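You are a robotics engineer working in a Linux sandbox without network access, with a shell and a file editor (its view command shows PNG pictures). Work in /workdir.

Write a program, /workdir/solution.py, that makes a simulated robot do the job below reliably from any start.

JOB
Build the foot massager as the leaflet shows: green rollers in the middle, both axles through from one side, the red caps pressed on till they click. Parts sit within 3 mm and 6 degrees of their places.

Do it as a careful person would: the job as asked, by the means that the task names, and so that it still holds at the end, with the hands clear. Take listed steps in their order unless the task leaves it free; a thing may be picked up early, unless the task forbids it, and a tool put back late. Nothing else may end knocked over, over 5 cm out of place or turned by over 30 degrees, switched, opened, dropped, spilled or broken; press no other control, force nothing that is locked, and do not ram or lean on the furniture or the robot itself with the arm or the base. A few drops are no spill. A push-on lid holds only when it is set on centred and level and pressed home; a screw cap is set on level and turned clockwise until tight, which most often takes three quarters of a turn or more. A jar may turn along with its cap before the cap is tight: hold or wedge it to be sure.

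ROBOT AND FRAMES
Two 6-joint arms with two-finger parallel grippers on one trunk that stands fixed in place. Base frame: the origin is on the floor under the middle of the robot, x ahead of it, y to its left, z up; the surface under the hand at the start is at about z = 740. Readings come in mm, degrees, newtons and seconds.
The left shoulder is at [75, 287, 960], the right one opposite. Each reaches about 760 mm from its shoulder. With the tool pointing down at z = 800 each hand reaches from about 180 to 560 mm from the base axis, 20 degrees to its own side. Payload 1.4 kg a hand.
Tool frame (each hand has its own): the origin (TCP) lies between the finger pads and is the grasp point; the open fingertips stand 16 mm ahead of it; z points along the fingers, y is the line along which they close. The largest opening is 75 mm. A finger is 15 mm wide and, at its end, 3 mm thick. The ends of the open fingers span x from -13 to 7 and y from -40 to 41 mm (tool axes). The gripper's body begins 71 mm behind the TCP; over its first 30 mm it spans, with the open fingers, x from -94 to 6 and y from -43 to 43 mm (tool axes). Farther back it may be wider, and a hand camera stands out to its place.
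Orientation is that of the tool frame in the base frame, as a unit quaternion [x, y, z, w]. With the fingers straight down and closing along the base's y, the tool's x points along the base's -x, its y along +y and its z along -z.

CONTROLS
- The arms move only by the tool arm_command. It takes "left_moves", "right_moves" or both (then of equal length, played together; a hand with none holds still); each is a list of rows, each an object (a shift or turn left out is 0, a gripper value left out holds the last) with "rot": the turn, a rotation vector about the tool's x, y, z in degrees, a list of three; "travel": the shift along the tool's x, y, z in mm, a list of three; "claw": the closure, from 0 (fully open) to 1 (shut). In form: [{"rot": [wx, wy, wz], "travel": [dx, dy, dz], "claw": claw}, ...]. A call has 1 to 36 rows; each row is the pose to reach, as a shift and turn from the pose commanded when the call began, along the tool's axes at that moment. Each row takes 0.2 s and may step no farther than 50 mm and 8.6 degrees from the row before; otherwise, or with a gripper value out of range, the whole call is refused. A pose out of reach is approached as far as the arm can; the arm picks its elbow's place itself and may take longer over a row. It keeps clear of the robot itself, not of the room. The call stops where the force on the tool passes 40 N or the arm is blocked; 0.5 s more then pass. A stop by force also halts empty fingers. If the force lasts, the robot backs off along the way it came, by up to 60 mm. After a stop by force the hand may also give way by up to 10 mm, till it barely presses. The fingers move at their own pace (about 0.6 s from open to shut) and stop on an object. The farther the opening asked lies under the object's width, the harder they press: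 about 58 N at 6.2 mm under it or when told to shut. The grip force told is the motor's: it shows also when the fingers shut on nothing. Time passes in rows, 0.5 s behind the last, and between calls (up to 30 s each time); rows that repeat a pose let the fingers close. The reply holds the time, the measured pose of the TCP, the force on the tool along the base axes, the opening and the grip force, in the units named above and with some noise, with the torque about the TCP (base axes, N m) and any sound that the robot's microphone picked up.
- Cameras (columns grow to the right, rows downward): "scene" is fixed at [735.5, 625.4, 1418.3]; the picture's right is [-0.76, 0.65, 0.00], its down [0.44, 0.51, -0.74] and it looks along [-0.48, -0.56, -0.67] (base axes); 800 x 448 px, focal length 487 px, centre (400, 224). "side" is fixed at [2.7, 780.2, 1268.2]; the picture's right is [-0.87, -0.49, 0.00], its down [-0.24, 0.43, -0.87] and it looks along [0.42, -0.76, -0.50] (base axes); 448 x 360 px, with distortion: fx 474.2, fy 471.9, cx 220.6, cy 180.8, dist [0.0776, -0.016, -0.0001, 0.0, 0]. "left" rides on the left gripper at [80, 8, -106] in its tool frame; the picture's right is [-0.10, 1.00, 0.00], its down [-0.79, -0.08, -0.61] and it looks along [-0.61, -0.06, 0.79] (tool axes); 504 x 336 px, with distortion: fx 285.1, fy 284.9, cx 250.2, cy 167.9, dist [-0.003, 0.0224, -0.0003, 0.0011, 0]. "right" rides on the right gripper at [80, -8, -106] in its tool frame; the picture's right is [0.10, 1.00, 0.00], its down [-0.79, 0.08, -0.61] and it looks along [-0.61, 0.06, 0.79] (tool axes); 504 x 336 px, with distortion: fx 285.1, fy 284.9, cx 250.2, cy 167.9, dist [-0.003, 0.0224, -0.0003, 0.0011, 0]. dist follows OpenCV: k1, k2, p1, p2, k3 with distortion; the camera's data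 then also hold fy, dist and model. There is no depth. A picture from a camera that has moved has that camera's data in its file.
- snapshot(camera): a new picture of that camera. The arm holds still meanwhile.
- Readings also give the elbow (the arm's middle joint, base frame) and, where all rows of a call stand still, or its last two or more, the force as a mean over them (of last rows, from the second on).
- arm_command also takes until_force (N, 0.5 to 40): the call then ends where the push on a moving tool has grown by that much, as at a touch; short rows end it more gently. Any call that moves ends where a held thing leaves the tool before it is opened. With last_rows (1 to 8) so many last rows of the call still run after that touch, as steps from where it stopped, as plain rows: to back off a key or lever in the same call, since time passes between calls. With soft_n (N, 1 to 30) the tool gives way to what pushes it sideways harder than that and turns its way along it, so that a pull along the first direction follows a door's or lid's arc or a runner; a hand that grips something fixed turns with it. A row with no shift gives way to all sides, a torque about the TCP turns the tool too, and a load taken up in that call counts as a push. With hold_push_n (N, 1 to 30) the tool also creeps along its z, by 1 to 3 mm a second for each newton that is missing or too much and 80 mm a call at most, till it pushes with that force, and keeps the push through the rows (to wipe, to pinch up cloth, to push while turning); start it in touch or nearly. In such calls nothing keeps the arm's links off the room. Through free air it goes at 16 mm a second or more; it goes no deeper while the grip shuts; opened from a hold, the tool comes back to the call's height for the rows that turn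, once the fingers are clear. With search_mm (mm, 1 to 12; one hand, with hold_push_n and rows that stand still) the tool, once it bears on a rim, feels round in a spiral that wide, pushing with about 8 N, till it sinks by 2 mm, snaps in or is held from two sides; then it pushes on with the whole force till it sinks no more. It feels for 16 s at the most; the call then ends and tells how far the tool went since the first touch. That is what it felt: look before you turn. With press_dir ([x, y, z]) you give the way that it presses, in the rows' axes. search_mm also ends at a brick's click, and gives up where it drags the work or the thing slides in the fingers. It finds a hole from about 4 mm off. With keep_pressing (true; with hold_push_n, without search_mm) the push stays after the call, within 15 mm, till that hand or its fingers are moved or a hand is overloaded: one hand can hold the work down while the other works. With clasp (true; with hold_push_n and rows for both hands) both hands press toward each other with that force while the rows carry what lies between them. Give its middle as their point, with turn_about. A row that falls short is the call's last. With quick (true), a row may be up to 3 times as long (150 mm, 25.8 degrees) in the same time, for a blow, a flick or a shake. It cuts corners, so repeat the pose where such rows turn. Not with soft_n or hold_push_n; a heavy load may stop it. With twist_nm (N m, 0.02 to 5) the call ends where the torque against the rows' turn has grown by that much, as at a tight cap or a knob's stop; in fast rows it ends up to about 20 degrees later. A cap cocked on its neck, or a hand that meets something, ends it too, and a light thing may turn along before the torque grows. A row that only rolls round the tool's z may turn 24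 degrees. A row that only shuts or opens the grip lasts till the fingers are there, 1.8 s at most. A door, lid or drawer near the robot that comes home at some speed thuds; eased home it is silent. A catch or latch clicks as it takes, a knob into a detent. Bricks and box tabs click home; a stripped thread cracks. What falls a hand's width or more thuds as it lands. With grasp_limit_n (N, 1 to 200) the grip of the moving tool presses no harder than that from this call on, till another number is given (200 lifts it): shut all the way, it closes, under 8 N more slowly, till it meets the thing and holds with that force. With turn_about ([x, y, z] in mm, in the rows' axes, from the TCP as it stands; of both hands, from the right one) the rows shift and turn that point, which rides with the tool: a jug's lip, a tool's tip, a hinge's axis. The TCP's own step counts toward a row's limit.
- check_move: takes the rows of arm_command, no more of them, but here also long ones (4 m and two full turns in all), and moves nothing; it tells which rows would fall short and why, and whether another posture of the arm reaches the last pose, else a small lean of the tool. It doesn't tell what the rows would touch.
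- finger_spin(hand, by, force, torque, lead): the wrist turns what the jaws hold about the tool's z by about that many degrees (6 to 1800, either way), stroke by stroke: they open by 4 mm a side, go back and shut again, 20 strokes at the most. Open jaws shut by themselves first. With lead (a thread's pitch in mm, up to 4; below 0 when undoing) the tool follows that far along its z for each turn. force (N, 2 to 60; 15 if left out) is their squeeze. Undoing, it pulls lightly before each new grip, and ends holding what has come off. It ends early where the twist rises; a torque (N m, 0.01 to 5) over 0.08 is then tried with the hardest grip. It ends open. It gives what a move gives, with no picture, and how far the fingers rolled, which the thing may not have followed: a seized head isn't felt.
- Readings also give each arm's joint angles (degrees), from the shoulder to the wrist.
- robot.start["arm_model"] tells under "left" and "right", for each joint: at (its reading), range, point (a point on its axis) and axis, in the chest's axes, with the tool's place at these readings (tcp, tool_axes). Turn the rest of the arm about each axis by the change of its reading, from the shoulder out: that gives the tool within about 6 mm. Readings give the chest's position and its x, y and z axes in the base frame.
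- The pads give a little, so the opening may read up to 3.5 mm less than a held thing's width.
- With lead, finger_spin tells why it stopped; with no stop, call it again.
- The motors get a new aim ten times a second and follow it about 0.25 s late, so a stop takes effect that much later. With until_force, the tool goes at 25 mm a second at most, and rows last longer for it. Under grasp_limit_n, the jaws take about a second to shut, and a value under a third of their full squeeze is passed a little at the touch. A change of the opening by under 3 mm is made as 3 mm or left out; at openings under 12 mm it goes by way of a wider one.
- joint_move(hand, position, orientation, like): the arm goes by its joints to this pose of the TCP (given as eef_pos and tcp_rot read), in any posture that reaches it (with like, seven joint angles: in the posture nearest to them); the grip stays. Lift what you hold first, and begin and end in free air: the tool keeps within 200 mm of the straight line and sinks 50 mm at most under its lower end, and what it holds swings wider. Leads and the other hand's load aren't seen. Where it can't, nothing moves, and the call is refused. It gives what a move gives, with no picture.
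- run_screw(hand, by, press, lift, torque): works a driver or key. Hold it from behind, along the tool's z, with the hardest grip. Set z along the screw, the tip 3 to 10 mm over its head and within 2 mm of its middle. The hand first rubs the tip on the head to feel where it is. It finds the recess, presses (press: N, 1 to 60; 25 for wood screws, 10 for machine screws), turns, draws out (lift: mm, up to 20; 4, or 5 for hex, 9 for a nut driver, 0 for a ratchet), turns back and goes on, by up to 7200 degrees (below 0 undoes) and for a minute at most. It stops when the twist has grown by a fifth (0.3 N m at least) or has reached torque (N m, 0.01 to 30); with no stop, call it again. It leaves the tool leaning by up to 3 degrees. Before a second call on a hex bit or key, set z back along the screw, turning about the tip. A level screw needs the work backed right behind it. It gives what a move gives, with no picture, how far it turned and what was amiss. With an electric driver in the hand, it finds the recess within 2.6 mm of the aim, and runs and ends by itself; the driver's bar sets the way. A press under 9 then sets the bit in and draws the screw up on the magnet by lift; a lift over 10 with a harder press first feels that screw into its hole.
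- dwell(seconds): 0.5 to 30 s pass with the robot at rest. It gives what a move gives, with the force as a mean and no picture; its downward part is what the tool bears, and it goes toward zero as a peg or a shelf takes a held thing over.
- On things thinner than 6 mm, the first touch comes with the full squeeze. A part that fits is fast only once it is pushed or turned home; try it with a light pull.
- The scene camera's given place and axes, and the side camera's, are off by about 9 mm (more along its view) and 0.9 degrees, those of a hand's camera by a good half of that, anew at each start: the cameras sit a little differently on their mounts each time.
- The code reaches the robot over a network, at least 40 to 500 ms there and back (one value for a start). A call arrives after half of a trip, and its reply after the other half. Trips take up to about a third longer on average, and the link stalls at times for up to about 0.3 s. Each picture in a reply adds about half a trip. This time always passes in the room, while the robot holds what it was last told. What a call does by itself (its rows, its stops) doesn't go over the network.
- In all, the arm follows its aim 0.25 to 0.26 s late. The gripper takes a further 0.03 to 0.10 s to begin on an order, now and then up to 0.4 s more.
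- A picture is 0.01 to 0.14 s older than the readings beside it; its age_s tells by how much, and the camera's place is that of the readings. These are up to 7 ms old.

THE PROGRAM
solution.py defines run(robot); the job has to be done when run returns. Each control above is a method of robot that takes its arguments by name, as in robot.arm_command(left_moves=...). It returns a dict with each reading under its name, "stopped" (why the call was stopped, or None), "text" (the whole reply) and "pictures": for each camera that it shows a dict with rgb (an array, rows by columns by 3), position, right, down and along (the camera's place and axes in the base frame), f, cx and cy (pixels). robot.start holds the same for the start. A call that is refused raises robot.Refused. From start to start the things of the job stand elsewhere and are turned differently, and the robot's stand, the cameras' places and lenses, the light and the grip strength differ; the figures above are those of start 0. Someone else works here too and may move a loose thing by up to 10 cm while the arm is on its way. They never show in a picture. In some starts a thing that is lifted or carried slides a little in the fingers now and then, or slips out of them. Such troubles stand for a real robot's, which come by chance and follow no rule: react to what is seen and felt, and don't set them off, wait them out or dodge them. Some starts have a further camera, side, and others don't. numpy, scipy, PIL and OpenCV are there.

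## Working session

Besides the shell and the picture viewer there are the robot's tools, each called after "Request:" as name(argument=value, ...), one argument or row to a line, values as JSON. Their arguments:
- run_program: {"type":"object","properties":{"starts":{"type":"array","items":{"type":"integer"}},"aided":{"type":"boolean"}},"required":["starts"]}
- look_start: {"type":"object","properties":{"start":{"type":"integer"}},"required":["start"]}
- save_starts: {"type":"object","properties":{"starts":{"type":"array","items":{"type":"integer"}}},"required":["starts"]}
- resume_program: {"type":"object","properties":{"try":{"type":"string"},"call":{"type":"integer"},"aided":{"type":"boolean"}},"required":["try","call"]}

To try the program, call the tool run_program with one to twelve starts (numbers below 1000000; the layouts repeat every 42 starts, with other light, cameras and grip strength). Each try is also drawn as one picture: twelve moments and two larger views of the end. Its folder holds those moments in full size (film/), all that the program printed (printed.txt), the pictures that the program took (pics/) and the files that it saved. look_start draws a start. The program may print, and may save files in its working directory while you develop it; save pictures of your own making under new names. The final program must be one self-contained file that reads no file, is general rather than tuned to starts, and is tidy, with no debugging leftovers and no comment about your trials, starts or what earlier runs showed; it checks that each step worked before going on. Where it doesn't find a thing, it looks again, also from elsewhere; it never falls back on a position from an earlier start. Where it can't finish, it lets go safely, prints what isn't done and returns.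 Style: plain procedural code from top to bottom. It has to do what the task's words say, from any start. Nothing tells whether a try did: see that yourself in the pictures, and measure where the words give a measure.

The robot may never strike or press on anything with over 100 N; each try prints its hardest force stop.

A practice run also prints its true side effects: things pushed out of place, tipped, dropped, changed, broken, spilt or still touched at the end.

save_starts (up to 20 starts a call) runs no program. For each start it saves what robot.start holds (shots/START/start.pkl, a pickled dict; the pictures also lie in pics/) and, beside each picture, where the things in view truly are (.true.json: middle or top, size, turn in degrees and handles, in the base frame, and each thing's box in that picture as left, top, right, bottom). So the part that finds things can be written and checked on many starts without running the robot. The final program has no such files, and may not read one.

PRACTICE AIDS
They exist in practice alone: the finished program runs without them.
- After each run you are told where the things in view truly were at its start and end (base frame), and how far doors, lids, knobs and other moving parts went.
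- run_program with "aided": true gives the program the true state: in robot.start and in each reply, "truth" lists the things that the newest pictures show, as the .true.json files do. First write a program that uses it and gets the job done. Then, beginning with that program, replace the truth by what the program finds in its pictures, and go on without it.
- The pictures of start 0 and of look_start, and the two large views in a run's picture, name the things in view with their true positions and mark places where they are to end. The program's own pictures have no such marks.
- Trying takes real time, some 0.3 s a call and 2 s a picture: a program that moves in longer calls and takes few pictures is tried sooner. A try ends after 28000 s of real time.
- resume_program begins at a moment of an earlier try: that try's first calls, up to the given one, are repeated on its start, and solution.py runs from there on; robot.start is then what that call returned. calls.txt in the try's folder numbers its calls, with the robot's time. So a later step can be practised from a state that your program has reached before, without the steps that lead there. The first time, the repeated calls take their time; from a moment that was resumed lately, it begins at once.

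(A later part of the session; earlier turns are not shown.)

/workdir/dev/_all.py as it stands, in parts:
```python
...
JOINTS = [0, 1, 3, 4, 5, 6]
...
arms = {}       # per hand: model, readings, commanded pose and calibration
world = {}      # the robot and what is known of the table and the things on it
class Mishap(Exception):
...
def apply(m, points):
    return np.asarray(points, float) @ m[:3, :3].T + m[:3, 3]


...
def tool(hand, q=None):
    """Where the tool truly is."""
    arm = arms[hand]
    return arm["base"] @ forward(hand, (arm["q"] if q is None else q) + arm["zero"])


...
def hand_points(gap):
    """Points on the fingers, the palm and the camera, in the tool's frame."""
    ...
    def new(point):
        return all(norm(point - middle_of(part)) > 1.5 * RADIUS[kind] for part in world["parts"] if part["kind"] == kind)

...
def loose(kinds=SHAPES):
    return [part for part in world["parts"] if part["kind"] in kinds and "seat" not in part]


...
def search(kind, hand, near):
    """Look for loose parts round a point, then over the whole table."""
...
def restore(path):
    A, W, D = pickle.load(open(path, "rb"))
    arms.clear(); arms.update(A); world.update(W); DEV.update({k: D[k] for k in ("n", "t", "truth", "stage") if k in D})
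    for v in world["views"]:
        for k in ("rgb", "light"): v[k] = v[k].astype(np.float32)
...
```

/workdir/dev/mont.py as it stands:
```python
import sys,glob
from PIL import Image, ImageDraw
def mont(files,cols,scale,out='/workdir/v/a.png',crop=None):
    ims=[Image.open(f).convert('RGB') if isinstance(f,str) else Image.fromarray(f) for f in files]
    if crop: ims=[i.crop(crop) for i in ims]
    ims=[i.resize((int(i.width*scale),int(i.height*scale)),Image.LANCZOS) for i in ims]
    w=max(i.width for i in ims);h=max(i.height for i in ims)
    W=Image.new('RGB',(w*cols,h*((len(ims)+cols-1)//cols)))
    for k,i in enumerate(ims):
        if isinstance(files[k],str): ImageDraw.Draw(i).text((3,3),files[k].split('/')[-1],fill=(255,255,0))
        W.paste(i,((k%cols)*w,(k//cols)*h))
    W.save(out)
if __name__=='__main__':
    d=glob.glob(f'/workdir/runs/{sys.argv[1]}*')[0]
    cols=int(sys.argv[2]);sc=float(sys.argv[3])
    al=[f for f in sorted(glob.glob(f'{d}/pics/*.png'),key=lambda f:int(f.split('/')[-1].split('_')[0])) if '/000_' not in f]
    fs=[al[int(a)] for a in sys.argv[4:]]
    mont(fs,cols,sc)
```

```bash
cd /workdir && ./lg 040_start5 | grep -v "   look\|File\|frame seen" | awk -F'[[ ]' '$2>=48' | cut -c1-200 | head -110
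```

```text
[48 106s] parts [('brown', array([462.7, -24. , 768. ]), 94), ('brown', array([ 383.5, -166.8,  770.2]), 87), ('brown', array([463.1, -95.7, 766.2]), 90), ('brown', array([383.9, -96.4, 769.
[48 106s] TRUTH frame [421.0, 209.0, 767.0] -85.0 
[48 106s] work place [350. 120.] -110.00 16.85 6.77 8
[48 106s] frame at [406.1 206.8 -85.2] cost inf 16.85
[48 106s] carry 1 1 -24.77 1 14.00 (np.float64(40.0), 'left') [ 0.  0. -1.]
[53 124s]    settle left [3.1 1.4]
[56 127s]    settle left [4.6 4.6 3. ]
[58 130s]    settle left [4.7 1.8]
[60 132s] shut left 14.00
[62 139s] carried 14.00 [-0.2 -2.   0.9  0.5 -0.1  0. ]
[66 145s] frame at [ 351.9  117.5 -110.2] cost inf 16.85
[66 145s] carry 1 1 0.24 1 14.00 (np.float64(40.0), 'left') [ 0.  0. -1.]
[75 159s] shut left 14.00
[77 165s] carried 14.00 [-0.2 -1.5 -0.5  0.7 -0.4 -0. ]
[81 172s] frame at [ 350.4  118.2 -110.3] cost inf 16.85
[81 172s] carry 1 1 0.33 1 14.00 (np.float64(40.0), 'left') [ 0.  0. -1.]
[87 181s]    settle left [3.3 2.5 1.1]
[91 186s] shut left 14.00
[93 192s] carried 14.00 [ 0.9 -0.9  3.2  0.4  0.1 -0.1]
[97 199s] frame at [ 351.3  118.4 -110.1] cost inf 16.85
[97 199s] carry 1 1 0.14 1 14.00 (np.float64(40.0), 'left') [ 0.  0. -1.]
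[102 207s]    settle left [4.  1.7]
[104 210s]    settle left [5.6 3.9]
[107 214s] shut left 14.00
[109 221s] carried 14.00 [-2.5 -2.5 -0.5  0.6 -0.5 -0.1]
[113 227s] frame at [ 351.7  116.3 -110.1] cost inf 16.85
[113 227s] carry 1 1 0.14 1 14.00 (np.float64(40.0), 'left') [ 0.  0. -1.]
[122 240s] shut left 14.00
[124 247s] carried 14.00 [-2.2 -3.5  0.6  0.6 -0.3  0.1]
[128 253s] frame at [ 353.   115.  -110.2] cost 17.31 16.85
[149 304s] misfits [1, 1, 2, 2, 3, 2, 3, 1, 1, 2, 2, 4, 1, 0, 0, 1, 1, 1, 1, 1, 0, 1, 1, 0, 1, 2, 2, 1, 3, 3, 1, 4, 2] [array([-0.2, -0.2,  1.7,  2. , -0.8,  3.9]), array([-0.2,  1. , -0.4, 
[149 304s] TRUTH frame [367.0, 118.0, 767.0] -110.0 
[155 321s] close look brown 127 0.78 2 [ 0.4  1.3  3.3  0.   0.  -3.2]
[160 330s] shut right 42.80
[160 330s] grasped [ 0.4  0.8 -0.   0.1 -0.1 -0. ]
[162 332s]    settle right [7.4 1.8]
[165 338s] held seen 0 1 56 0.84 1 [-0.1 -0.1 -0.8 -0.  -0.2  0. ]
[167 341s]    settle right [1.  2.4 0.2]
[174 350s]    settle right [4.3 1.8]
[177 354s]    settle right [4.3 3.4 0.4]
[179 356s]    settle right [5.1 1.3]
[182 360s]    settle right [3.2 3.  3. ]
[182 360s] laid -8 -8.00 [-42.6  32.2  33.3]
[184 364s] TRUTH frame [367.0, 119.0, 767.0] -110.0 ribb[-41.7  32.7  34. ]
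[188 372s]    seated brown [-45.2  33. ] 44 0.83 [ 6.2  0.  -0.1  0.  -0.1  1.1] 
[193 383s] close look brown 130 0.81 2 [ 1.1 -1.5  4.2  0.   0.  -1.3]
[198 392s] shut right 43.00
[198 392s] grasped [-0.5  0.9 -1.1  0.2  0.1 -0.2]
[202 400s] TEXT ['stopped in row 8 (right hand): the held thing left the tool; the commanded pose is now the measured one']
[202 400s] HALT stopped in row 8 (right hand): the held thing left the tool; the commanded pose is now the measured one []
[202 400s] MISHAP the right hand was stopped on its way 
[240 477s]    seated brown [-44.6  33. ] 40 0.74 [ 5.6 -0.6 -0.  -0.  -0.   0.1] 
[245 488s] close look brown 128 0.80 2 [ 1.2  2.2  2.4  0.   0.  -2.9]
[250 496s]    settle right [1.7 1.7 1.6 2.  1.3]
[252 498s]    settle right [6.1 1.1]
[255 503s] shut right 42.80
[255 503s] grasped [-0.8  1.  -1.   0.3  0.1 -0.2]
[260 511s] held seen 0 1 43 0.64 1 [-0.1  0.  -0.3  0.  -0.1  0. ]
[260 511s] held seen 4 1 46 0.70 1 [-0.4  0.  -0.   0.   3.8  0. ]
[260 511s] held seen -4 1 36 0.56 1 [ 0.3 -0.  -0.9 -0.  -4.   0. ]
[260 511s] held seen 8 1 41 0.62 1 [-0.7  0.  -0.2  0.   7.8  0. ]
[260 511s] held seen -8 1 38 0.58 1 [ 0.8 -0.  -1.6 -0.  -8.   0. ]
[260 511s] held seen 12 1 39 0.62 1 [-0.9  0.  -0.6  0.  11.8  0. ]
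[260 511s] held seen -12 1 36 0.56 1 [  1.4   0.   -2.5  -0.  -11.9   0. ]
[260 511s] held seen 17 1 42 0.65 1 [-1.4 -0.  -1.2  0.  17.   0. ]
[260 511s] held seen -17 1 37 0.69 1 [  2.6   0.   -3.9  -0.  -16.9   0. ]
[260 511s] held seen 22 1 46 0.74 1 [-2.  -0.  -1.8  0.  21.9  0. ]
[263 516s]    settle right [2.2 1.  1.3 0.6]
[269 523s]    settle right [6.7 6.4 6.2]
[269 523s] creep held up 3 7 [-0.1  0.9  6.2]
[271 526s]    settle right [6.  0.6]
[273 529s]    settle right [5.2 1.3]
[278 535s]    settle right [6.5 6.  5.9]
[278 535s] creep held up 3 7 [ 0.6 -0.2  5.9]
[281 539s]    settle right [5.5 2.4 0.6]
[287 546s]    settle right [7.7 7.6 7.6]
[287 546s] creep held up 3 7 [0.6 0.9 7.5]
[288 548s] MISHAP the roller meets something on its way down 
[292 553s] held seen 0 1 37 0.67 1 [-0.1  0.  -0.4 -0.  -0.1  0. ]
[292 553s] held seen 4 1 40 0.71 1 [-0.4  0.  -0.1  0.   3.9  0. ]
[292 553s] held seen -4 1 34 0.60 1 [ 0.3  0.  -0.8 -0.  -4.1  0. ]
[292 553s] held seen 8 1 39 0.68 1 [-0.7  0.  -0.3  0.   7.9  0. ]
[292 553s] held seen -8 1 35 0.64 1 [ 0.8  0.  -1.4 -0.  -8.   0. ]
[292 553s] held seen 12 1 37 0.71 1 [-1.   0.  -0.6  0.  12.  -0. ]
[292 553s] held seen -12 1 34 0.59 1 [  1.5  -0.   -2.5  -0.  -12.    0.1]
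[292 553s] held seen 17 1 40 0.73 1 [-1.5  0.  -1.   0.  17.   0. ]
[294 556s]    settle right [1.8 1.7 0.4]
[296 559s]    settle right [4.2 2.1]
[301 565s]    settle right [6.3 5.5 5.1]
[301 565s] creep held up 3 7 [1.8 1.5 4.5]
[304 569s]    settle right [3.9 0.8 0.6]
[307 573s]    settle right [4.7 1.4]
[309 576s]    settle right [4.7 1.5]
[312 580s]    settle right [5.  5.  4.6]
[312 580s] creep held up 3 7 [2.5 0.9 3.7]
[319 589s]    settle right [4.  1.9 1.3 2.7 1.1 0.9 0.3]
[322 592s]    settle right [3.8 3.  0.5]
[327 599s]    settle right [6.6 6.  4.6]
[327 599s] creep held up 3 7 [2.8 1.3 3.4]
[328 600s] MISHAP the roller meets something on its way down 
[332 606s] held seen 0 1 39 0.68 1 [-0.1  0.  -0.4 -0.  -0.1 -0. ]
[332 606s] held seen 4 1 39 0.65 1 [-0.4  0.  -0.1  0.   3.9  0. ]
[332 606s] held seen -4 1 35 0.60 1 [ 0.3 -0.  -1.  -0.  -4.1  0. ]
[332 606s] held seen 8 1 39 0.65 1 [-0.7  0.  -0.3  0.   7.9 -0. ]
[332 606s] held seen -8 1 37 0.60 1 [ 0.8 -0.  -1.6 -0.  -8.   0. ]
[332 606s] held seen 12 1 39 0.70 1 [-1.1 -0.  -0.7  0.  12.   0. ]
[332 606s] held seen -12 1 33 0.54 0 [  1.6  -0.   -2.6  -0.  -12.    0. ]
[332 606s] held seen 17 1 42 0.65 1 [-1.6 -0.  -1.1  0.  17.   0. ]
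[332 606s] held seen -17 1 28 0.53 0 [  3.   -0.   -4.7  -0.  -16.8   0. ]
[332 606s] held seen 22 1 45 0.66 1 [-2.2 -0.  -1.7  0.  22.1  0.1]
```

View /workdir/runs/040_start5/film.png

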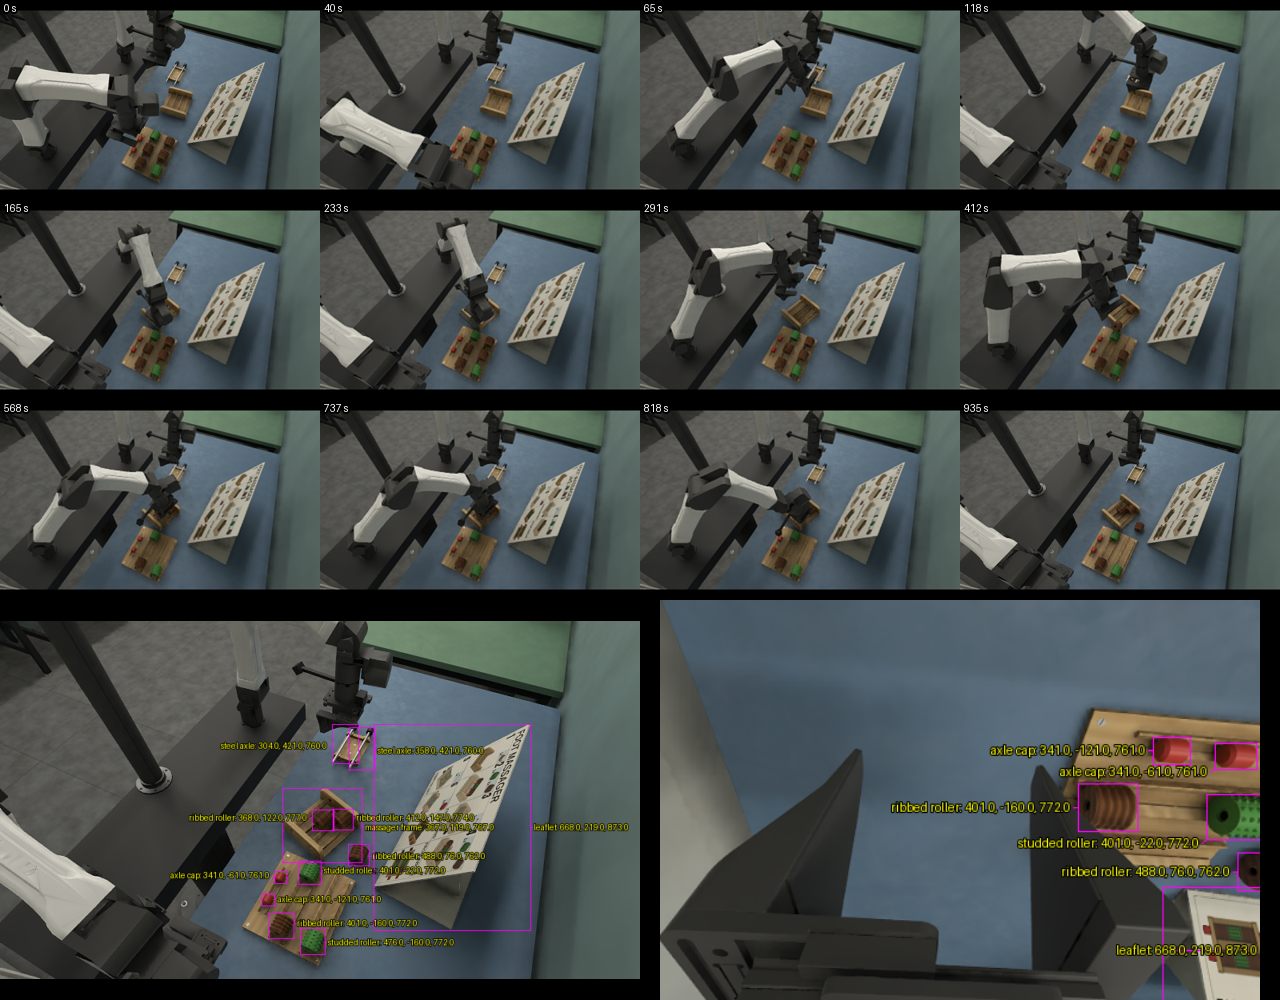

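```bash
cd /workdir && awk -F'[[ ]' '$2>=200 && $2<=246' runs/040_start5/log.txt | grep -v "   look\|File\|frame seen" | cut -c1-220; echo; ./lg 040_start16 | grep -v "   look\|File" | awk -F'[[ ]' '$2>=48' | cut -c1-200 | grep -v "settle\|held seen" | sed -n 1,75p
```

```text
[200 394s]    settle right [1.5]
[202 400s] TEXT ['stopped in row 8 (right hand): the held thing left the tool; the commanded pose is now the measured one']
[202 400s] HALT stopped in row 8 (right hand): the held thing left the tool; the commanded pose is now the measured one []
[202 400s] MISHAP the right hand was stopped on its way 
[202 400s] CHECKPOINT mishap202
[210 417s]    identify brown [384.  24. 769.] 3 64 0.61 1 [387.6  18.6 785.8] [9.1 3.9 1.6]
[210 417s]    identify brown [416.   8. 769.] 3 29 0.78 1 [413.3  -0.5 766.5] [-0.1  0.4 10. ]
[210 417s]    identify brown [416. 180. 769.] 1 0 0.00 0 [416. 180. 769.] [10.  0.  0.]
[235 464s]    identify brown [ 388. -168.  769.] 4 133 0.97 3 [ 386.6 -167.5  770.1] [ 0.9  9.9 -1.1]
[235 464s]    identify brown [464. -92. 769.] 4 108 0.80 3 [463.5 -96.2 769.1] [-0.5 10.  -0.2]
[235 464s]    identify brown [392.  28. 769.] 1 12 0.24 0 [392.  28. 769.] [10.  0.  0.]
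[235 464s]    identify brown [400.  -8. 769.] 3 6 0.12 0 [400.  -8. 769.] [ 0. 10.  0.]
[240 477s]    seated brown [-44.6  33. ] 40 0.74 [ 5.6 -0.6 -0.  -0.  -0.   0.1] 
[245 488s] close look brown 128 0.80 2 [ 1.2  2.2  2.4  0.   0.  -2.9]

[49 91s] frame seen left 148 1.00 [-0.8 -1.   0.1 -0.4  0.1 -0.1]
[49 91s] parts [('brown', array([ 509.7, -313.7,  770. ]), 90), ('brown', array([ 584.4, -172.2,  770.2]), 92), ('brown', array([ 584.2, -242.1,  770.4]), 91), ('brown', array([ 509.2, -242.
[49 91s] TRUTH frame [516.0, 52.0, 767.0] -157.0 
[49 91s] work place [360.  80.] -80.00 17.79 5.04 8
[49 91s] frame at [ 521.8   53.8 -157.1] cost inf 17.79
[49 91s] carry 1 1 77.09 1 14.00 (np.float64(39.148145657226706), 'left') [ 0.   0.3 -1. ]
[52 106s] frame seen left 197 1.00 [ 0.6 -0.3  0.1 -0.2 -0.  -0.1]
[58 113s] shut left 13.90
[60 122s] carried 13.90 [ 1.9 -0.2  2.5  0.2  0.3 -0.2]
[64 130s] frame seen left 145 1.00 [ 0.8 -0.6 -0.6 -0.6 -0.3 -0. ]
[64 130s] frame at [358.3  78.3 -79.8] cost inf 17.79
[64 130s] carry 1 1 -0.24 1 14.00 (np.float64(40.0), 'left') [ 0.  0. -1.]
[66 134s] frame seen left 154 1.00 [-0.7  0.3 -0.1 -0.6 -0.1 -0. ]
[72 142s] shut left 13.90
[74 148s] carried 13.90 [-2.2 -2.6 -0.3  0.8 -0.6  0. ]
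[78 155s] frame seen left 168 1.00 [-0.2  3.2 -0.1 -0.5 -0.1 -0.1]
[78 155s] frame at [366.2  78.  -80. ] cost inf 17.79
[78 155s] carry 1 1 -0.02 1 14.00 (np.float64(40.0), 'left') [ 0.  0. -1.]
[80 159s] frame seen left 167 1.00 [-0.5  0.3 -0.1 -0.5  0.1  0.1]
[89 170s] shut left 13.90
[91 176s] carried 13.90 [-2.5 -2.2 -0.2  0.7 -0.7  0. ]
[95 182s] frame seen left 158 1.00 [-0.2 -1.2 -0.2 -0.5 -0.3 -0.1]
[95 182s] frame at [362.2  77.8 -79.9] cost 17.25 17.79
[97 188s] frame seen left 119 1.00 [-0.8  0.6  1.4  0.3  0.7 -0. ]
[99 192s] frame seen left 140 1.00 [ 0.5 -0.2  0.2 -0.2  0.1  0.1]
[101 196s] frame seen left 145 0.99 [-0.6  0.4 -0.4 -0.4 -0.1 -0.1]
[103 199s] frame seen left 212 1.00 [ 0.7  0.7  0.6  0.3 -0.   0.1]
[105 203s] frame seen left 126 1.00 [-0.6 -0.8 -0.4 -0.6  0.1  0.1]
[108 213s] frame seen right 147 1.00 [ 0.2  0.9  0.4 -0.8  0.4  0.1]
[110 216s] frame seen right 206 1.00 [-0.3  0.9  0.8  0.2  0.2  0.1]
[112 220s] frame seen right 101 1.00 [-0.7 -1.1 -1.  -0.6  0.2  0.2]
[114 223s] frame seen right 112 0.97 [-1.  -0.7  1.5 -0.2 -0.4 -0.2]
[116 227s] frame seen right 63 1.00 [-1.2  0.1  0.9  0.1 -0.2 -0.1]
[116 227s] misfits [1, 3, 5, 5, 5, 1, 7, 3, 1, 3, 1, 1, 1, 0, 2, 3, 1, 3, 2, 1, 1, 2, 2, 2, 6, 3, 4, 5, 1] [array([ 0.4,  0.3, -0.1, -2.2,  0.8,  2.2]), array([-0.3,  0.2, -0.2, -0.5, -1.3, 
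[116 227s] TRUTH frame [358.0, 76.0, 767.0] -80.0 
[122 242s] close look brown 117 0.72 2 [ 1.4  2.7  3.2  0.   0.  -0.8]
[133 255s] shut right 42.60
[133 255s] grasped [-0.7  0.1 -0.4 -0.1  0.  -0.1]
[138 263s] frame seen right 56 1.00 [-0.2 -1.4  2.7 -0.3  0.   0. ]
[153 278s] laid -8 -8.00 [-43.   32.   35.3]
[155 282s] TRUTH frame [358.0, 76.0, 767.0] -80.0 ribb[-41.9  32.8  33. ]
[157 288s] frame seen right 134 1.00 [-0.1  1.3  0.6 -0.4  0.3 -0.3]
[159 290s] frame seen right 146 0.99 [ 0.3 -1.2  0.  -0.6  0.5  0.3]
[159 290s]    seated brown [-42.8  33. ] 37 0.74 [ 3.8  0.4 -0.   0.   0.   0.4] 
[164 299s] close look brown 129 0.80 2 [ 1.1  2.4  4.4  0.   0.  -0.4]
[174 311s] shut right 42.80
[174 311s] grasped [ 0.1  0.2 -1.4 -0.2  0.   0.3]
[179 319s] frame seen right 60 1.00 [-2.2 -1.  -0.5 -0.2 -0.2  0.1]
[192 333s] laid 0 8.00 [44.6 33.3 34.8]
[194 336s] TRUTH frame [358.0, 76.0, 767.0] -80.0 ribb[-41.9  32.8  33. ] ribb[42.4 33.1 33. ]
[196 342s] frame seen right 126 0.99 [ 0.5  0.3 -0.6 -0.2  0.1 -0.1]
[198 344s] frame seen right 134 0.97 [ 0.1 -0.5 -0.2 -0.6  0.5  0.2]
[198 344s]    seated brown [-42.6  33. ] 38 0.75 [ 3.6  0.4 -0.   0.   0.   0.6] 
[198 344s]    seated brown [42.5 33. ] 48 0.92 [-3.5  0.1 -0.1 -0.  -0.   0. ] 
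[203 354s] close look green 160 0.98 2 [2.6 1.8 2.1 0.  0.  1.4]
[213 366s] shut right 43.00
[213 366s] grasped [ 0.2 -0.5 -0.5 -0.1 -0.   0.1]
[218 374s] frame not in view
[220 378s] frame not in view
[222 382s] frame seen right 66 1.00 [-0.9  0.  -1.6  0.  -1.  -0.1]
[224 385s] frame not in view
[226 390s] frame not in view
[228 393s] frame seen right 66 1.00 [ 0.1 -0.2  1.2  0.  -0.6 -0.1]
[230 396s] frame not in view
[232 401s] frame not in view
[234 405s] frame seen right 65 0.98 [-0.6  0.3 -2.   0.1 -0.9 -0.1]
[234 405s] MISHAP the frame isn't where it was 
[238 410s] frame not in view
[240 414s] frame not in view
[242 418s] frame not in view
[244 423s] frame seen right 84 1.00 [-0.8 -0.1  0.   0.   0.5  0. ]
[246 428s] frame not in view
[248 432s] frame seen right 50 1.00 [-0.8  0.9  0.5 -0.5  0.1  0.1]
[250 435s] frame not in view
[252 439s] frame seen right 50 1.00 [-0.6  0.8  0.2 -0.3  0.   0.1]
```

```bash
cd /workdir && ./lg 040_start22 | grep -v "   look\|File" | awk -F'[[ ]' '$2>=48' | cut -c1-200 | grep -v "held seen [-1-9]\|frame seen" | sed -n 1,120p
```

```text
[48 92s] parts [('brown', array([582.9, -23.4, 771.1]), 96), ('brown', array([ 506.2, -166.5,  770.1]), 86), ('brown', array([584.3, -95.8, 769.4]), 91), ('brown', array([506. , -96.4, 771.5
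[48 92s] TRUTH frame [479.0, 127.0, 767.0] -12.0 
[48 92s] work place [380. 100.] -80.00 10.68 10.02 8
[48 92s] frame at [486.1 124.7 -12.2] cost 36.74 10.68
[48 92s] carry 1 1 -67.82 1 62.00 (np.float64(40.0), 'left') [ 0.  0. -1.]
[56 108s] shut left 13.90
[58 120s] carried 13.90 [ 2.6  4.  -2.1 -1.1  0.5  0.1]
[62 127s] frame at [377.9 104.5 -79.6] cost 11.15 10.68
[83 173s] misfits [1, 1, 2, 3, 7, 4, 3, 1, 2, 2, 1, 2, 0, 1, 5, 2, 1, 2, 3, 2, 4, 3, 6, 4, 2] [array([ 0.5, -0.1,  0.1, -2.4, -0.6, -1.1]), array([-0.1,  0.4,  0.5, -0. ,  0.9, -2.3])]
[83 173s] TRUTH frame [372.0, 108.0, 767.0] -79.0 
[89 188s] close look brown 129 0.80 2 [0.5 2.5 2.8 0.  0.  0.5]
[91 192s]    settle right [2.  0.5]
[96 197s]    settle right [2.6 2.9 0.8]
[97 198s] shut right 43.00
[97 198s] grasped [ 0.2 -0.6 -0.1 -0.2 -0.1 -0.1]
[99 200s]    settle right [6.4 0.9]
[102 206s] held seen 0 1 92 0.97 1 [-0.1 -0.   0.7 -0.   0.1 -0. ]
[108 212s]    settle right [2.6 2.7 2.5 2.4 1.1 1.3 0.5]
[112 217s]    settle right [3.4 1.9]
[120 225s]    settle right [6.1 6.1 6. ]
[120 225s] creep held up 1 2 [ 2.  -3.6  4.3]
[122 227s]    settle right [6.4 6.3 6.3]
[122 227s] laid -16 -8.00 [-41.6  34.5  38.2]
[124 230s] TRUTH frame [372.0, 109.0, 767.0] -80.0 ribb[-41.   32.6  33. ]
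[128 238s]    seated brown [-44.  33.] 35 0.67 [ 5.   0.9 -0.1 -0.   0.  -0.2] 
[133 248s] close look brown 112 0.66 2 [-2.5  4.1  3.9  0.   0.  -5.5]
[135 251s]    settle right [2.2 0.5]
[139 260s] shut right 47.10
[139 260s] grasped [-0.6  2.3 -0.8  0.9 -0.2 -0.6]
[143 264s]    settle right [9.2 9.  9. ]
[143 264s] creep held up 1 2 [ 1.4 -0.6 -8.8]
[152 284s] MISHAP the brown part hasn't come up with the fingers 
[158 294s]    seated brown [-43.4  33. ] 34 0.64 [ 4.4  0.1 -0.  -0.   0.   0.1] 
[163 303s] close look brown 116 0.70 2 [0.6 1.  0.9 0.  0.  2.3]
[170 312s]    settle right [1.7 1.8 2.  1.1]
[171 314s] shut right 42.60
[171 314s] grasped [-0.3  5.6 -0.1  1.5 -0.2 -1. ]
[174 317s]    settle right [6.9 4.9]
[177 322s] held seen 0 1 87 0.94 1 [-0.1 -0.1 10.2  0.  -0.2 -0.1]
[182 328s]    settle right [2.4 2.2 2.5 2.8 2.5 0.6]
[184 330s]    settle right [3.2 1.6]
[188 334s]    settle right [3.2 2.5]
[193 339s]    settle right [3.8 3.6 3.5]
[193 339s] creep held up 6 7 [0.2 0.2 3.5]
[200 347s]    settle right [5.  3.3 2.9 1.2 1.3 1.1 0.7]
[202 349s]    settle right [3.6 2. ]
[207 355s]    settle right [3.8 2.2]
[209 357s]    settle right [3.2 0.5]
[212 360s]    settle right [4.9 0.3]
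[215 363s]    settle right [3.7 3.4 2.3]
[215 363s] laid 0 8.00 [43.6 32.3 34.6]
[217 366s] TRUTH frame [372.0, 109.0, 767.0] -80.0 ribb[42.4 33.1 33. ] ribb[-41.   32.6  33. ]
[221 374s]    seated brown [-44.5  33. ] 34 0.64 [ 5.5 -0.1 -0.  -0.  -0.   1.2] 
[221 374s]    seated brown [39. 33.] 27 0.54 [-2.6  1.1 -0.1  0.  -0.1  1.2] STRAY
[232 398s] close look brown 122 0.73 2 [-3.6  1.8  3.7  0.   0.  -0.3]
[236 403s]    settle right [1.9 1.6 3.2 1.5]
[238 405s]    settle right [5.3 2.8]
[241 413s] shut right 43.90
[241 413s] grasped [ 0.4  1.7 -0.9  0.7 -0.1 -0.5]
[245 417s]    settle right [9.4 9.5 9.5]
[245 417s] creep held up 1 2 [ 0.9  0.2 -9.4]
[254 437s] MISHAP the brown part hasn't come up with the fingers 
[260 448s]    seated brown [-42.9  33. ] 52 1.00 [ 3.9 -0.4 -0.   0.   0.1 -1.5] 
[265 459s] close look brown 123 0.76 2 [0.2 1.2 0.9 0.  0.  4.7]
[269 465s]    settle right [5.1 0.5]
[272 468s]    settle right [3.8 2.4 0.3]
[273 474s] shut right 44.50
[273 474s] grasped [-0.3  1.7 -0.3  0.4 -0.  -1.1]
[276 477s]    settle right [9.7 9.6 9.7]
[276 477s] creep held up 0 1 [ 1.1 -0.2 -9.6]
[285 497s] MISHAP the brown part hasn't come up with the fingers 
[291 507s]    seated brown [-44.  33.] 38 0.72 [ 5.   0.2 -0.1  0.  -0.1  0.7] 
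[296 516s] close look brown 123 0.76 2 [  1.4   1.4   1.    0.6 -12.1   6.1]
[299 520s]    settle right [5.7 3. ]
[301 523s]    settle right [4.5 2.4]
[303 525s] shut right 42.60
[303 525s] grasped [-0.4  3.  -0.4  0.9  0.2 -0.4]
[305 527s]    settle right [8.7 4.8]
[308 533s] frame not in view
[312 540s] held seen 0 1 52 0.57 1 [-0.  -0.1  3.8  0.   0.2 -0.1]
[313 541s]    settle right [1.9 0.6]
[315 543s]    settle right [3.1 2.9]
[318 546s]    settle right [9.9 9.4 9.6]
[318 546s] creep held up 1 7 [1.  5.  8.1]
[327 556s]    settle right [1.4 2.2 1.3 0.9 0.9 1.9 1.6 2.1 0.8]
[329 558s]    settle right [3.3 2.8]
[332 561s]    settle right [7.9 7.9 7.8]
[332 561s] creep held up 1 7 [1.8 2.3 7.3]
[336 565s]    settle right [3.1 1.3 1.7 0.7]
[339 568s]    settle right [3.5 3.4 3.2]
[339 568s] creep held up 0 7 [1.7 1.7 2. ]
[340 569s] MISHAP the roller meets something on its way down 
[344 574s] held seen 0 1 56 0.58 1 [-0.  -0.   0.4  0.   0.2 -0. ]
[351 582s]    settle right [2.1 1.  1.6 1.6 0.9 0.9 1.7 0.5]
[354 585s]    settle right [3.6 3.6 3.5]
[354 585s] creep held up 0 7 [1.  1.1 3.2]
[356 587s]    settle right [2.1 0.4]
[360 591s]    settle right [8.6 8.5 8.6]
[360 591s] creep held up 1 7 [0.9 3.9 7.6]
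[363 594s]    settle right [3.  1.9 0.6]
[367 599s]    settle right [8.4 8.6 8.7]
[367 599s] creep held up 1 7 [1.6 3.8 7.6]
[368 600s] MISHAP the roller meets something on its way down 
[372 604s] held seen 0 1 61 0.62 1 [ 0.   0.  -0.1 -0.   0.3 -0.1]
[373 606s]    settle right [1.2 0.6]
[376 609s]    settle right [5.  4.2 4.2]
[376 609s] creep held up 0 7 [-0.5  0.7  4.1]
[380 613s]    settle right [3.3 2.2 2.  0.4]
[384 618s]    settle right [8.8 8.8 8.7]
[384 618s] creep held up 1 7 [0.5 4.1 7.7]
[393 627s]    settle right [4.2 2.7 1.3 2.1 1.2 2.8 1.4 1.5 1. ]
[397 631s]    settle right [8.8 8.4 8.4]
[397 631s] creep held up 1 7 [1.5 3.9 7.2]
[398 632s] MISHAP the roller meets something on its way down 
[402 637s] held seen 0 1 54 0.59 1 [-0.   0.  -0.3  0.   0.2  0. ]
[404 639s]    settle right [2.  1.7 0.7]
[407 643s]    settle right [4.6 4.2 4. ]
[407 643s] creep held up 0 7 [-0.1  0.6  3.9]
[413 649s]    settle right [4.6 1.5 2.2 1.3 0.8 0.3]
[416 652s]    settle right [3.5 3.5 3.3]
```

```bash
cd /workdir && ./lg 040_start19 | grep -v "   look\|File" | awk -F'[[ ]' '$2>=560' | cut -c1-200 | grep -v "held seen [-1-9]\|frame seen\|squeeze" | sed -n 1,70p; ls runs/040_start19 | grep -v pkl | tr '\n' ' '; ls runs/040_start16 | grep -v pkl | tr '\n' ' '
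```

```text
[563 836s] strain left 0.20 [ 7.5 -0.  -3.2 -8.3 -9.8 -0. ]
[563 836s] strain right 0.00 [  6.2  -1.7  -3.9  -9.1 -15.6  -0.1]
[576 849s] TEXT ['heard: snap']
[577 852s] eased [ 5.9 -2.4 -3.6  0.2  1.2 -0.3] [-6.8 -0.8  0.8  0.1 -1.   0.4] [2.5, -0.1, -0.5] [1.0, -0.6, 0.9]
[582 860s] TRUTH frame [323.0, -51.0, 767.0] 266.0 ribb[-35.4  32.6  34. ] stud[  3.4 -33.8  34. ] ribb[42.9 32.1 34. ] ribb[ 42.4 -33.1  34. ] stud[ 3.8 32.3 34. ] ribb[-35.7 -33.6  34. ] s
[588 877s] close look cap 79 0.90 2 [-0.6  3.8  8.4  0.   0.   0.6]
[588 877s]    hollow 112.674164 108.51814
[593 888s] shut right 22.80
[593 888s] grasped [-0.4 -0.7 -2.2 -0.3 -0.1 -0.1]
[597 892s]    settle right [9.3 9.  9. ]
[597 892s] creep held up 1 2 [-1.4 -0.9 -8.8]
[606 912s] MISHAP the cap part hasn't come up with the fingers 
[613 924s] close look cap 79 0.92 2 [0.7 2.7 4.8 0.  0.  0.2]
[613 924s]    hollow 111.67351 108.40274
[618 930s]    settle right [1.2 1. ]
[619 936s] shut right 22.80
[619 936s] grasped [ 0.1 -1.3  0.5 -0.6 -0.2  0.2]
[622 939s]    settle right [8.3 7.2 7. ]
[622 939s] creep held up 0 1 [-1.5 -0.2 -6.8]
[631 958s] MISHAP the cap part hasn't come up with the fingers 
[638 973s] close look cap 81 0.94 2 [1.1 2.9 5.1 0.  0.  1.2]
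[638 973s]    hollow 123.65046 119.001945
[643 984s] shut right 22.80
[643 984s] grasped [ 0.2 -0.4 -1.2 -0.1 -0.1 -0. ]
[647 988s]    settle right [9.6 9.6 9.6]
[647 988s] creep held up 1 2 [-2.  -0.2 -9.3]
[656 1008s] MISHAP the cap part hasn't come up with the fingers 
[663 1019s] close look cap 79 0.92 2 [0.7 2.3 4.4 0.  0.  1.2]
[663 1019s]    hollow 107.66983 105.81346
[669 1027s]    settle right [1.7 1.6 0.2]
[670 1032s] shut right 22.10
[670 1032s] grasped [-0.2 -0.4 -0.2 -0.1  0.1  0. ]
[673 1035s]    settle right [9.2 9.1 9.1]
[673 1035s] creep held up 0 1 [-2.  -0.  -8.9]
[682 1054s] MISHAP the cap part hasn't come up with the fingers 
[689 1070s] close look cap 80 0.93 2 [1.4 2.3 5.  0.  0.  0.1]
[689 1070s]    hollow 114.25458 110.53898
[694 1081s] shut right 22.80
[694 1081s] grasped [-0.1 -0.6 -1.   0.2  0.  -0.1]
[698 1085s]    settle right [9.5 9.6 9.6]
[698 1085s] creep held up 1 2 [-1.8 -0.4 -9.4]
[707 1106s] MISHAP the cap part hasn't come up with the fingers 
[714 1118s] close look cap 81 0.93 2 [1.7 2.3 5.  0.  0.  1.4]
[714 1118s]    hollow 111.10689 105.99318
[717 1122s]    settle right [2.8 2.2 1.3]
[722 1128s]    settle right [1.3 1.1 0.7]
[723 1133s] shut right 22.40
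[723 1133s] grasped [-0.6 -0.7 -0.2 -0.4  0.3 -0. ]
[726 1136s]    settle right [9.1 8.8 8.9]
[726 1136s] creep held up 0 1 [-1.7 -0.3 -8.7]
[735 1156s] MISHAP the cap part hasn't come up with the fingers 
[742 1168s] close look cap 83 0.96 2 [1.  2.5 5.4 0.  0.  1.4]
[742 1168s]    hollow 109.53229 105.78759
[744 1171s]    settle right [1.8 1.1]
[748 1180s] shut right 23.10
[748 1180s] grasped [-0.4 -0.8  0.4 -0.1 -0.2 -0. ]
[751 1183s]    settle right [8.3 7.2 6.8]
[751 1183s] creep held up 0 1 [-2.1 -0.9 -6.4]
[760 1202s] MISHAP the cap part hasn't come up with the fingers 
[767 1216s] close look cap 79 0.92 2 [0.9 2.8 5.4 0.  0.  0. ]
[767 1216s]    hollow 112.26106 111.32164
[769 1220s]    settle right [2.8 1.5]
[773 1228s] shut right 23.80
[773 1228s] grasped [-0.5 -1.1 -0.4 -0.  -0.  -0. ]
[776 1232s]    settle right [9.3 8.9 8.7]
[776 1232s] creep held up 0 1 [-2.2 -0.5 -8.5]
[785 1252s] MISHAP the cap part hasn't come up with the fingers 
[792 1263s] close look cap 78 0.91 2 [0.9 2.5 5.1 0.  0.  1.2]
[792 1263s]    hollow 127.11182 122.42134
[797 1274s] shut right 23.10
calls.txt film film.png log.txt o094_look0.jpg o094_look1.jpg o104_held0.jpg o128_seated-1.jpg o128_seated1.jpg o133_look0.jpg o133_look1.jpg o143_held0.jpg o160_seated-1.jpg o160_seated1.jpg o165_look0.jpg o165_look1.jpg o174_held0.jpg o191_seated-1.jpg o191_seated1.jpg o197_look0.jpg o197_look1.jpg o207_held0.jpg o218_held0.jpg o218_held1.jpg o307_seated-1.jpg o307_seated1.jpg o312_look0.jpg o312_look1.jpg o323_held0.jpg o344_seated-1.jpg o344_seated1.jpg o349_look0.jpg o349_look1.jpg o359_held0.jpg o380_seated-1.jpg o380_seated1.jpg o385_look0.jpg o385_look1.jpg o396_held0.jpg o414_seated-1.jpg o414_seated1.jpg o420_look0.jpg o420_look1.jpg o433_held0.jpg o442_held0.jpg o442_held1.jpg o526_look0.jpg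 o526_look1.jpg o541_held0.jpg o541_held1.jpg o543_home.jpg o588_look0.jpg o588_look1.jpg o613_look0.jpg o613_look1.jpg o638_look0.jpg o638_look1.jpg o663_look0.jpg o663_look1.jpg o689_look0.jpg o689_look1.jpg o714_look0.jpg o714_look1.jpg o742_look0.jpg o742_look1.jpg o767_look0.jpg o767_look1.jpg o792_look0.jpg o792_look1.jpg pics printed.txt solution.py texts.txt calls.txt film film.png log.txt o122_look0.jpg o122_look1.jpg o138_held0.jpg o159_seated-1.jpg o159_seated1.jpg o164_look0.jpg o164_look1.jpg o179_held0.jpg o198_seated-1.jpg o198_seated1.jpg o203_look0.jpg o203_look1.jpg o218_noframe.jpg o220_noframe.jpg o224_noframe.jpg o226_noframe.jpg o230_noframe.jpg o232_noframe.jpg o238_noframe.jpg o240_noframe.jpg o242_noframe.jpg o246_noframe.jpg o250_noframe.jpg o256_noframe.jpg o260_noframe.jpg o264_noframe.jpg o270_noframe.jpg o274_noframe.jpg o278_noframe.jpg o284_noframe.jpg o288_noframe.jpg o292_noframe.jpg o298_noframe.jpg o300_noframe.jpg o304_noframe.jpg o306_noframe.jpg o310_noframe.jpg o312_noframe.jpg o318_noframe.jpg o322_noframe.jpg o326_noframe.jpg o332_noframe.jpg o336_noframe.jpg o340_noframe.jpg o346_noframe.jpg o350_noframe.jpg o354_noframe.jpg pics printed.txt solution.py texts.txt 
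```

```bash
cd /workdir && python3 - <<'E'
from PIL import Image
import glob
fs=['040_start16/o218_noframe','040_start16/o220_noframe','040_start22/o133_look0','040_start22/o133_look1','040_start22/o232_look0','040_start22/o232_look1']
ims=[Image.open(f'runs/{f}.jpg').resize((672,448)) for f in fs]
W=Image.new('RGB',(672*3,448*2))
for i,im in enumerate(ims): W.paste(im,((i//2)*672,(i%2)*448))
W.save('/tmp/m.png')
E
```

```text
(no output)
```

View /tmp/m.png

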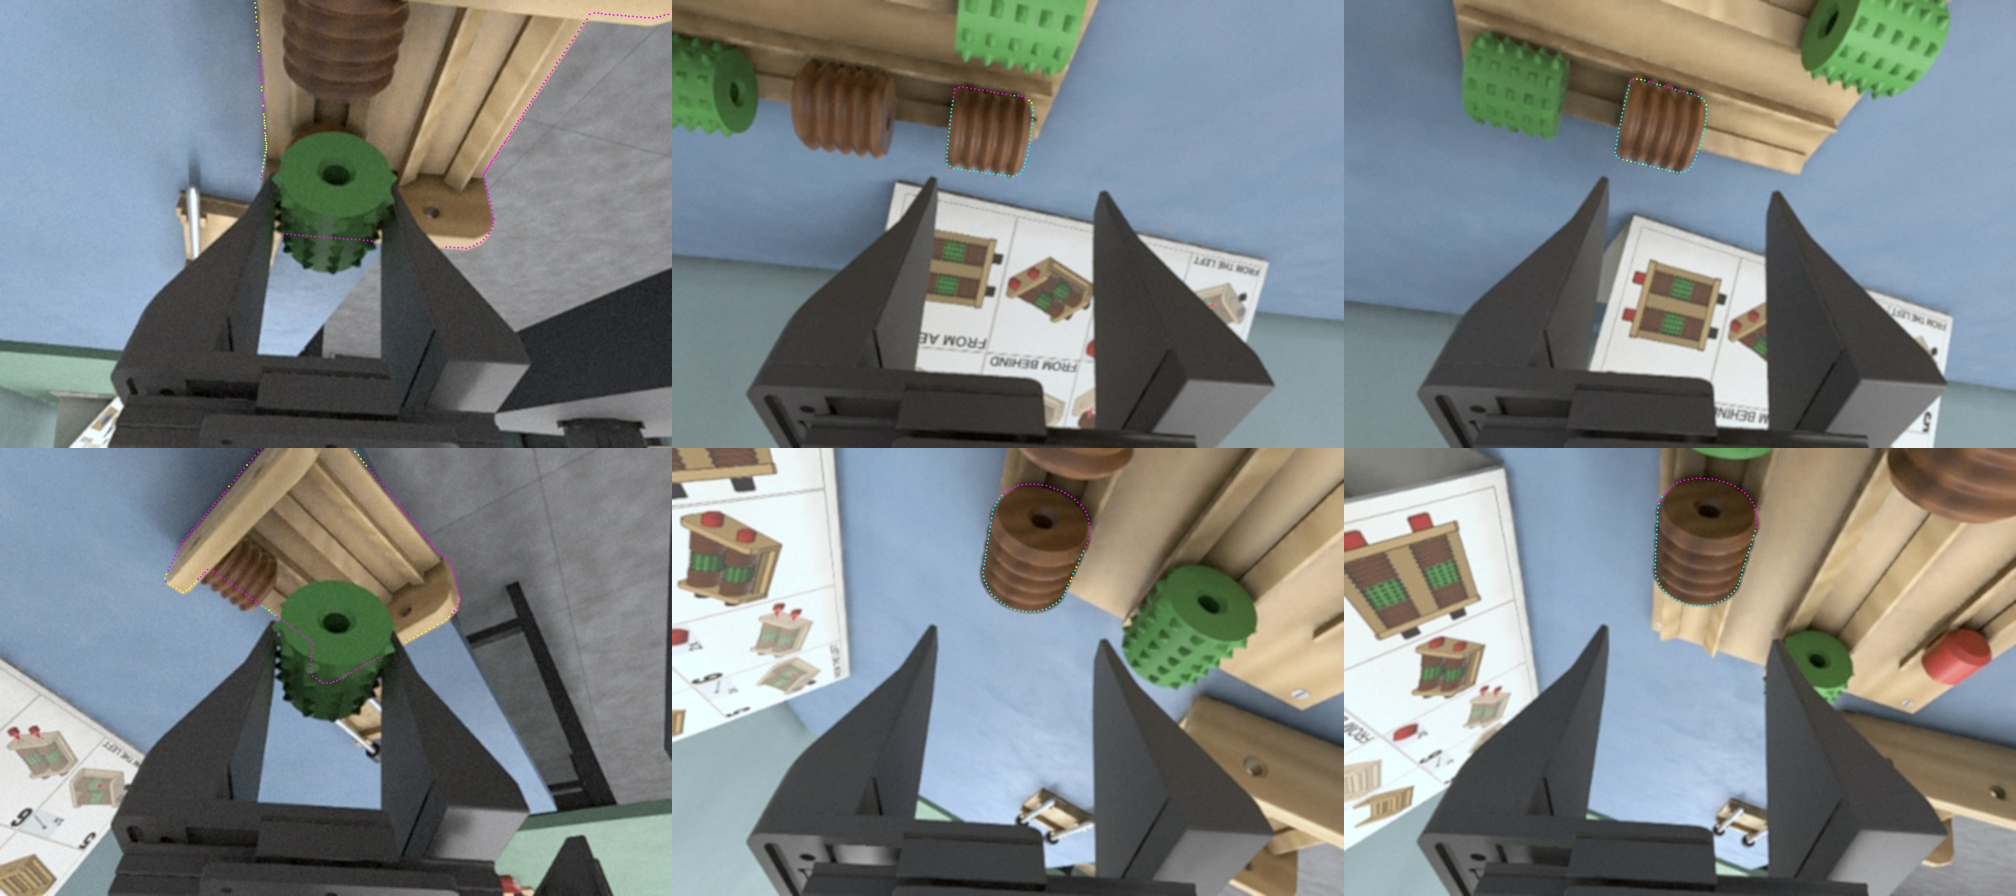

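```bash
cd /workdir && python3 - <<'E'
from PIL import Image
fs=['040_start19/o588_look0','040_start19/o588_look1','040_start19/o526_look0','040_start19/o526_look1']
ims=[Image.open(f'runs/{f}.jpg') for f in fs]
W=Image.new('RGB',(1008*2,672*2))
for i,im in enumerate(ims): W.paste(im,((i%2)*1008,(i//2)*672))
W.save('/tmp/m.png')
E
cat > /tmp/t3.py <<'E'
import sys,re; sys.path.insert(0,'/workdir/dev')
from lib import *
from scipy.spatial.transform import Rotation as R
def at(d,n):
    t=open(d+'/texts.txt').read().split(f'--- {n}\n')[1].split('--- ')[0]
    g=lambda k:np.array(eval(re.search(k+r': (\[.*?\]|[-\d.]+)',t)[1]))
    return g
for d,st,calls in (('040_start19','mishap606',(527,531,532,592,593,594,595,597)),('040_start22','mishap152',(96,97,138,139,141,143,240,241,245))):
    d='/workdir/runs/'+d; world.clear(); restore(d+f'/state_{st}.pkl')
    print(d,[(arms['right'][k]) for k in ('zero','mount_error','base_error')])
    print([(p['kind'],p['place'][:3,3]) for p in loose()])
    for n in calls:
        g=at(d,n); q=g('right_joint angles')[JOINTS]; T=tool('right',q)
        print(n,q,T[:3,3],'y',T[:3,1],'z',T[:3,2],g('right_force'),g('right_finger_gap'), 'lowest',apply(T,hand_points(float(g('right_finger_gap'))))[:,2].min())
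E
python3 /tmp/t3.py
```

```text
/workdir/runs/040_start19 [array([-0.57, -0.63,  0.62,  1.66, -0.8 ,  0.82]), array([ 1.94, -1.6 , -2.1 , -0.3 , -0.28,  0.08]), array([ 5.33, -1.37,  1.29, -0.95,  0.29, -0.  ])]
[('cap', array([ 338.04, -325.56,  759.75])), ('cap', array([ 350.93, -137.77,  758.76]))]
527 [ -6.1  19.1 129.9  34.5  55.2 -99.5] [ 336.71 -273.4   796.57] y [-1.   -0.01  0.01] z [-0.01  0.57 -0.82] [0.1 0.1 1.3] 39.9 lowest 780.1585960304724
531 [ -6.2  23.  131.4  28.5  55.2 -99.1] [ 337.98 -274.44  774.25] y [-1.  0. -0.] z [ 0.    0.57 -0.82] [-0.5  2.   1.3] 39.9 lowest 757.9747933831961
532 [ -6.1  23.1 131.4  28.5  55.2 -99.3] [ 337.76 -273.94  773.81] y [-1. -0. -0.] z [-0.    0.57 -0.82] [-0.4  0.7  1.7] 39.9 lowest 757.5307509007631
592 [ -15.9   38.3  109.    57.3   60.9 -109.7] [ 337.88 -335.84  775.07] y [-0.96 -0.    0.28] z [-0.23  0.57 -0.79] [0.6 1.1 1.3] 39.9 lowest 753.0597363855944
593 [ -16.    38.3  109.4   56.5   60.8 -109.8] [ 338.32 -336.18  773.21] y [-0.96 -0.    0.27] z [-0.22  0.57 -0.79] [1.4 1.3 0.8] 22.8 lowest 753.6608720462189
594 [ -15.5   38.1  109.3   56.7   61.  -109.6] [ 338.77 -334.46  774.43] y [-0.96 -0.01  0.27] z [-0.23  0.57 -0.79] [-3.4  1.3 -4.3] 22.4 lowest 754.9020281915274
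595 [ -15.3   38.   108.9   57.2   61.3 -109.5] [ 339.57 -334.59  776.11] y [-0.96 -0.01  0.27] z [-0.23  0.56 -0.79] [-3.8  2.8 -8.4] 21.4 lowest 756.6757250423066
597 [ -15.5   38.   108.8   57.3   61.4 -109.6] [ 339.71 -335.9   776.36] y [-0.96 -0.01  0.27] z [-0.23  0.56 -0.79] [-2.8  2.2 -8.4] 21.1 lowest 756.9670312554663
/workdir/runs/040_start22 [array([-0.1 ,  0.66,  0.43, -0.12,  0.84, -2.25]), array([-4.11,  0.75, -0.99,  0.22, -0.61, -0.09]), array([ 2.94, -1.67,  2.75, -0.81, -0.89, -0.  ])]
[('brown', array([ 506.17, -166.5 ,  770.12])), ('green', array([508.58, -24.2 , 769.4 ])), ('green', array([ 580.71, -166.56,  768.71])), ('cap', array([445.94, -64.46, 759.95])), ('cap', array([ 444.41, -125.18,  757.  ])), ('axle', array([467.44, 496.13, 758.58])), ('axle', array([412.22, 495.87, 759.95])), ('brown', array([581.58, -26.89, 773.  ])), ('brown', array([581.64, -93.08, 772.27]))]
96 [ 23.   53.7  71.5  45.8  69.9 -62.8] [503.77 -99.71 779.68] y [-1.    0.01 -0.  ] z [ 0.01  0.34 -0.94] [ 5.2  1.  -1. ] 62.0 lowest 762.6087894877056
97 [ 23.   53.6  71.7  45.6  69.8 -62.8] [503.64 -99.44 779.7 ] y [-1.    0.01 -0.01] z [ 0.01  0.34 -0.94] [ 2.8  1.4 -1. ] 43.0 lowest 762.6499269521664
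138 [ 29.5  57.7  69.4  21.6  81.4 -60.8] [579.01 -32.92 780.52] y [-0.91 -0.01 -0.41] z [ 0.38  0.35 -0.85] [-5.5 -3.   0.7] 62.0 lowest 751.1118144234193
139 [ 29.5  58.   68.9  22.7  81.1 -60. ] [575.99 -33.34 778.15] y [-0.92  0.   -0.39] z [ 0.37  0.35 -0.86] [-3.7 -1.3  1.5] 47.1 lowest 752.1789348664748
141 [ 29.9  57.4  70.   21.6  81.5 -59.8] [574.44 -30.83 779.56] y [-0.92  0.   -0.4 ] z [ 0.38  0.35 -0.86] [ 8.2  3.5 -4.9] 46.7 lowest 753.4783388518741
143 [ 30.   57.3  70.1  21.7  81.7 -59.7] [573.61 -30.78 779.78] y [-0.92  0.   -0.4 ] z [ 0.38  0.35 -0.86] [ 4.3  0.4 -3.2] 46.1 lowest 753.8242629693692
240 [ 21.4  57.1  67.7  32.8  75.  -66.3] [ 578.84 -102.33  779.68] y [-0.96 -0.   -0.27] z [ 0.26  0.34 -0.9 ] [-4.7 -2.4  0.5] 62.5 lowest 754.0947492363515
241 [ 21.4  57.1  67.7  33.1  74.9 -65.7] [ 577.15 -102.5   779.16] y [-0.96  0.01 -0.26] z [ 0.25  0.34 -0.91] [-2.2 -0.2  0.4] 43.9 lowest 756.2752097447917
245 [ 21.7  56.6  68.4  32.6  74.9 -65.7] [575.75 -99.93 780.61] y [-0.96  0.   -0.27] z [ 0.25  0.35 -0.9 ] [ 4.9  1.2 -4.8] 43.6 lowest 757.6788879274671
```

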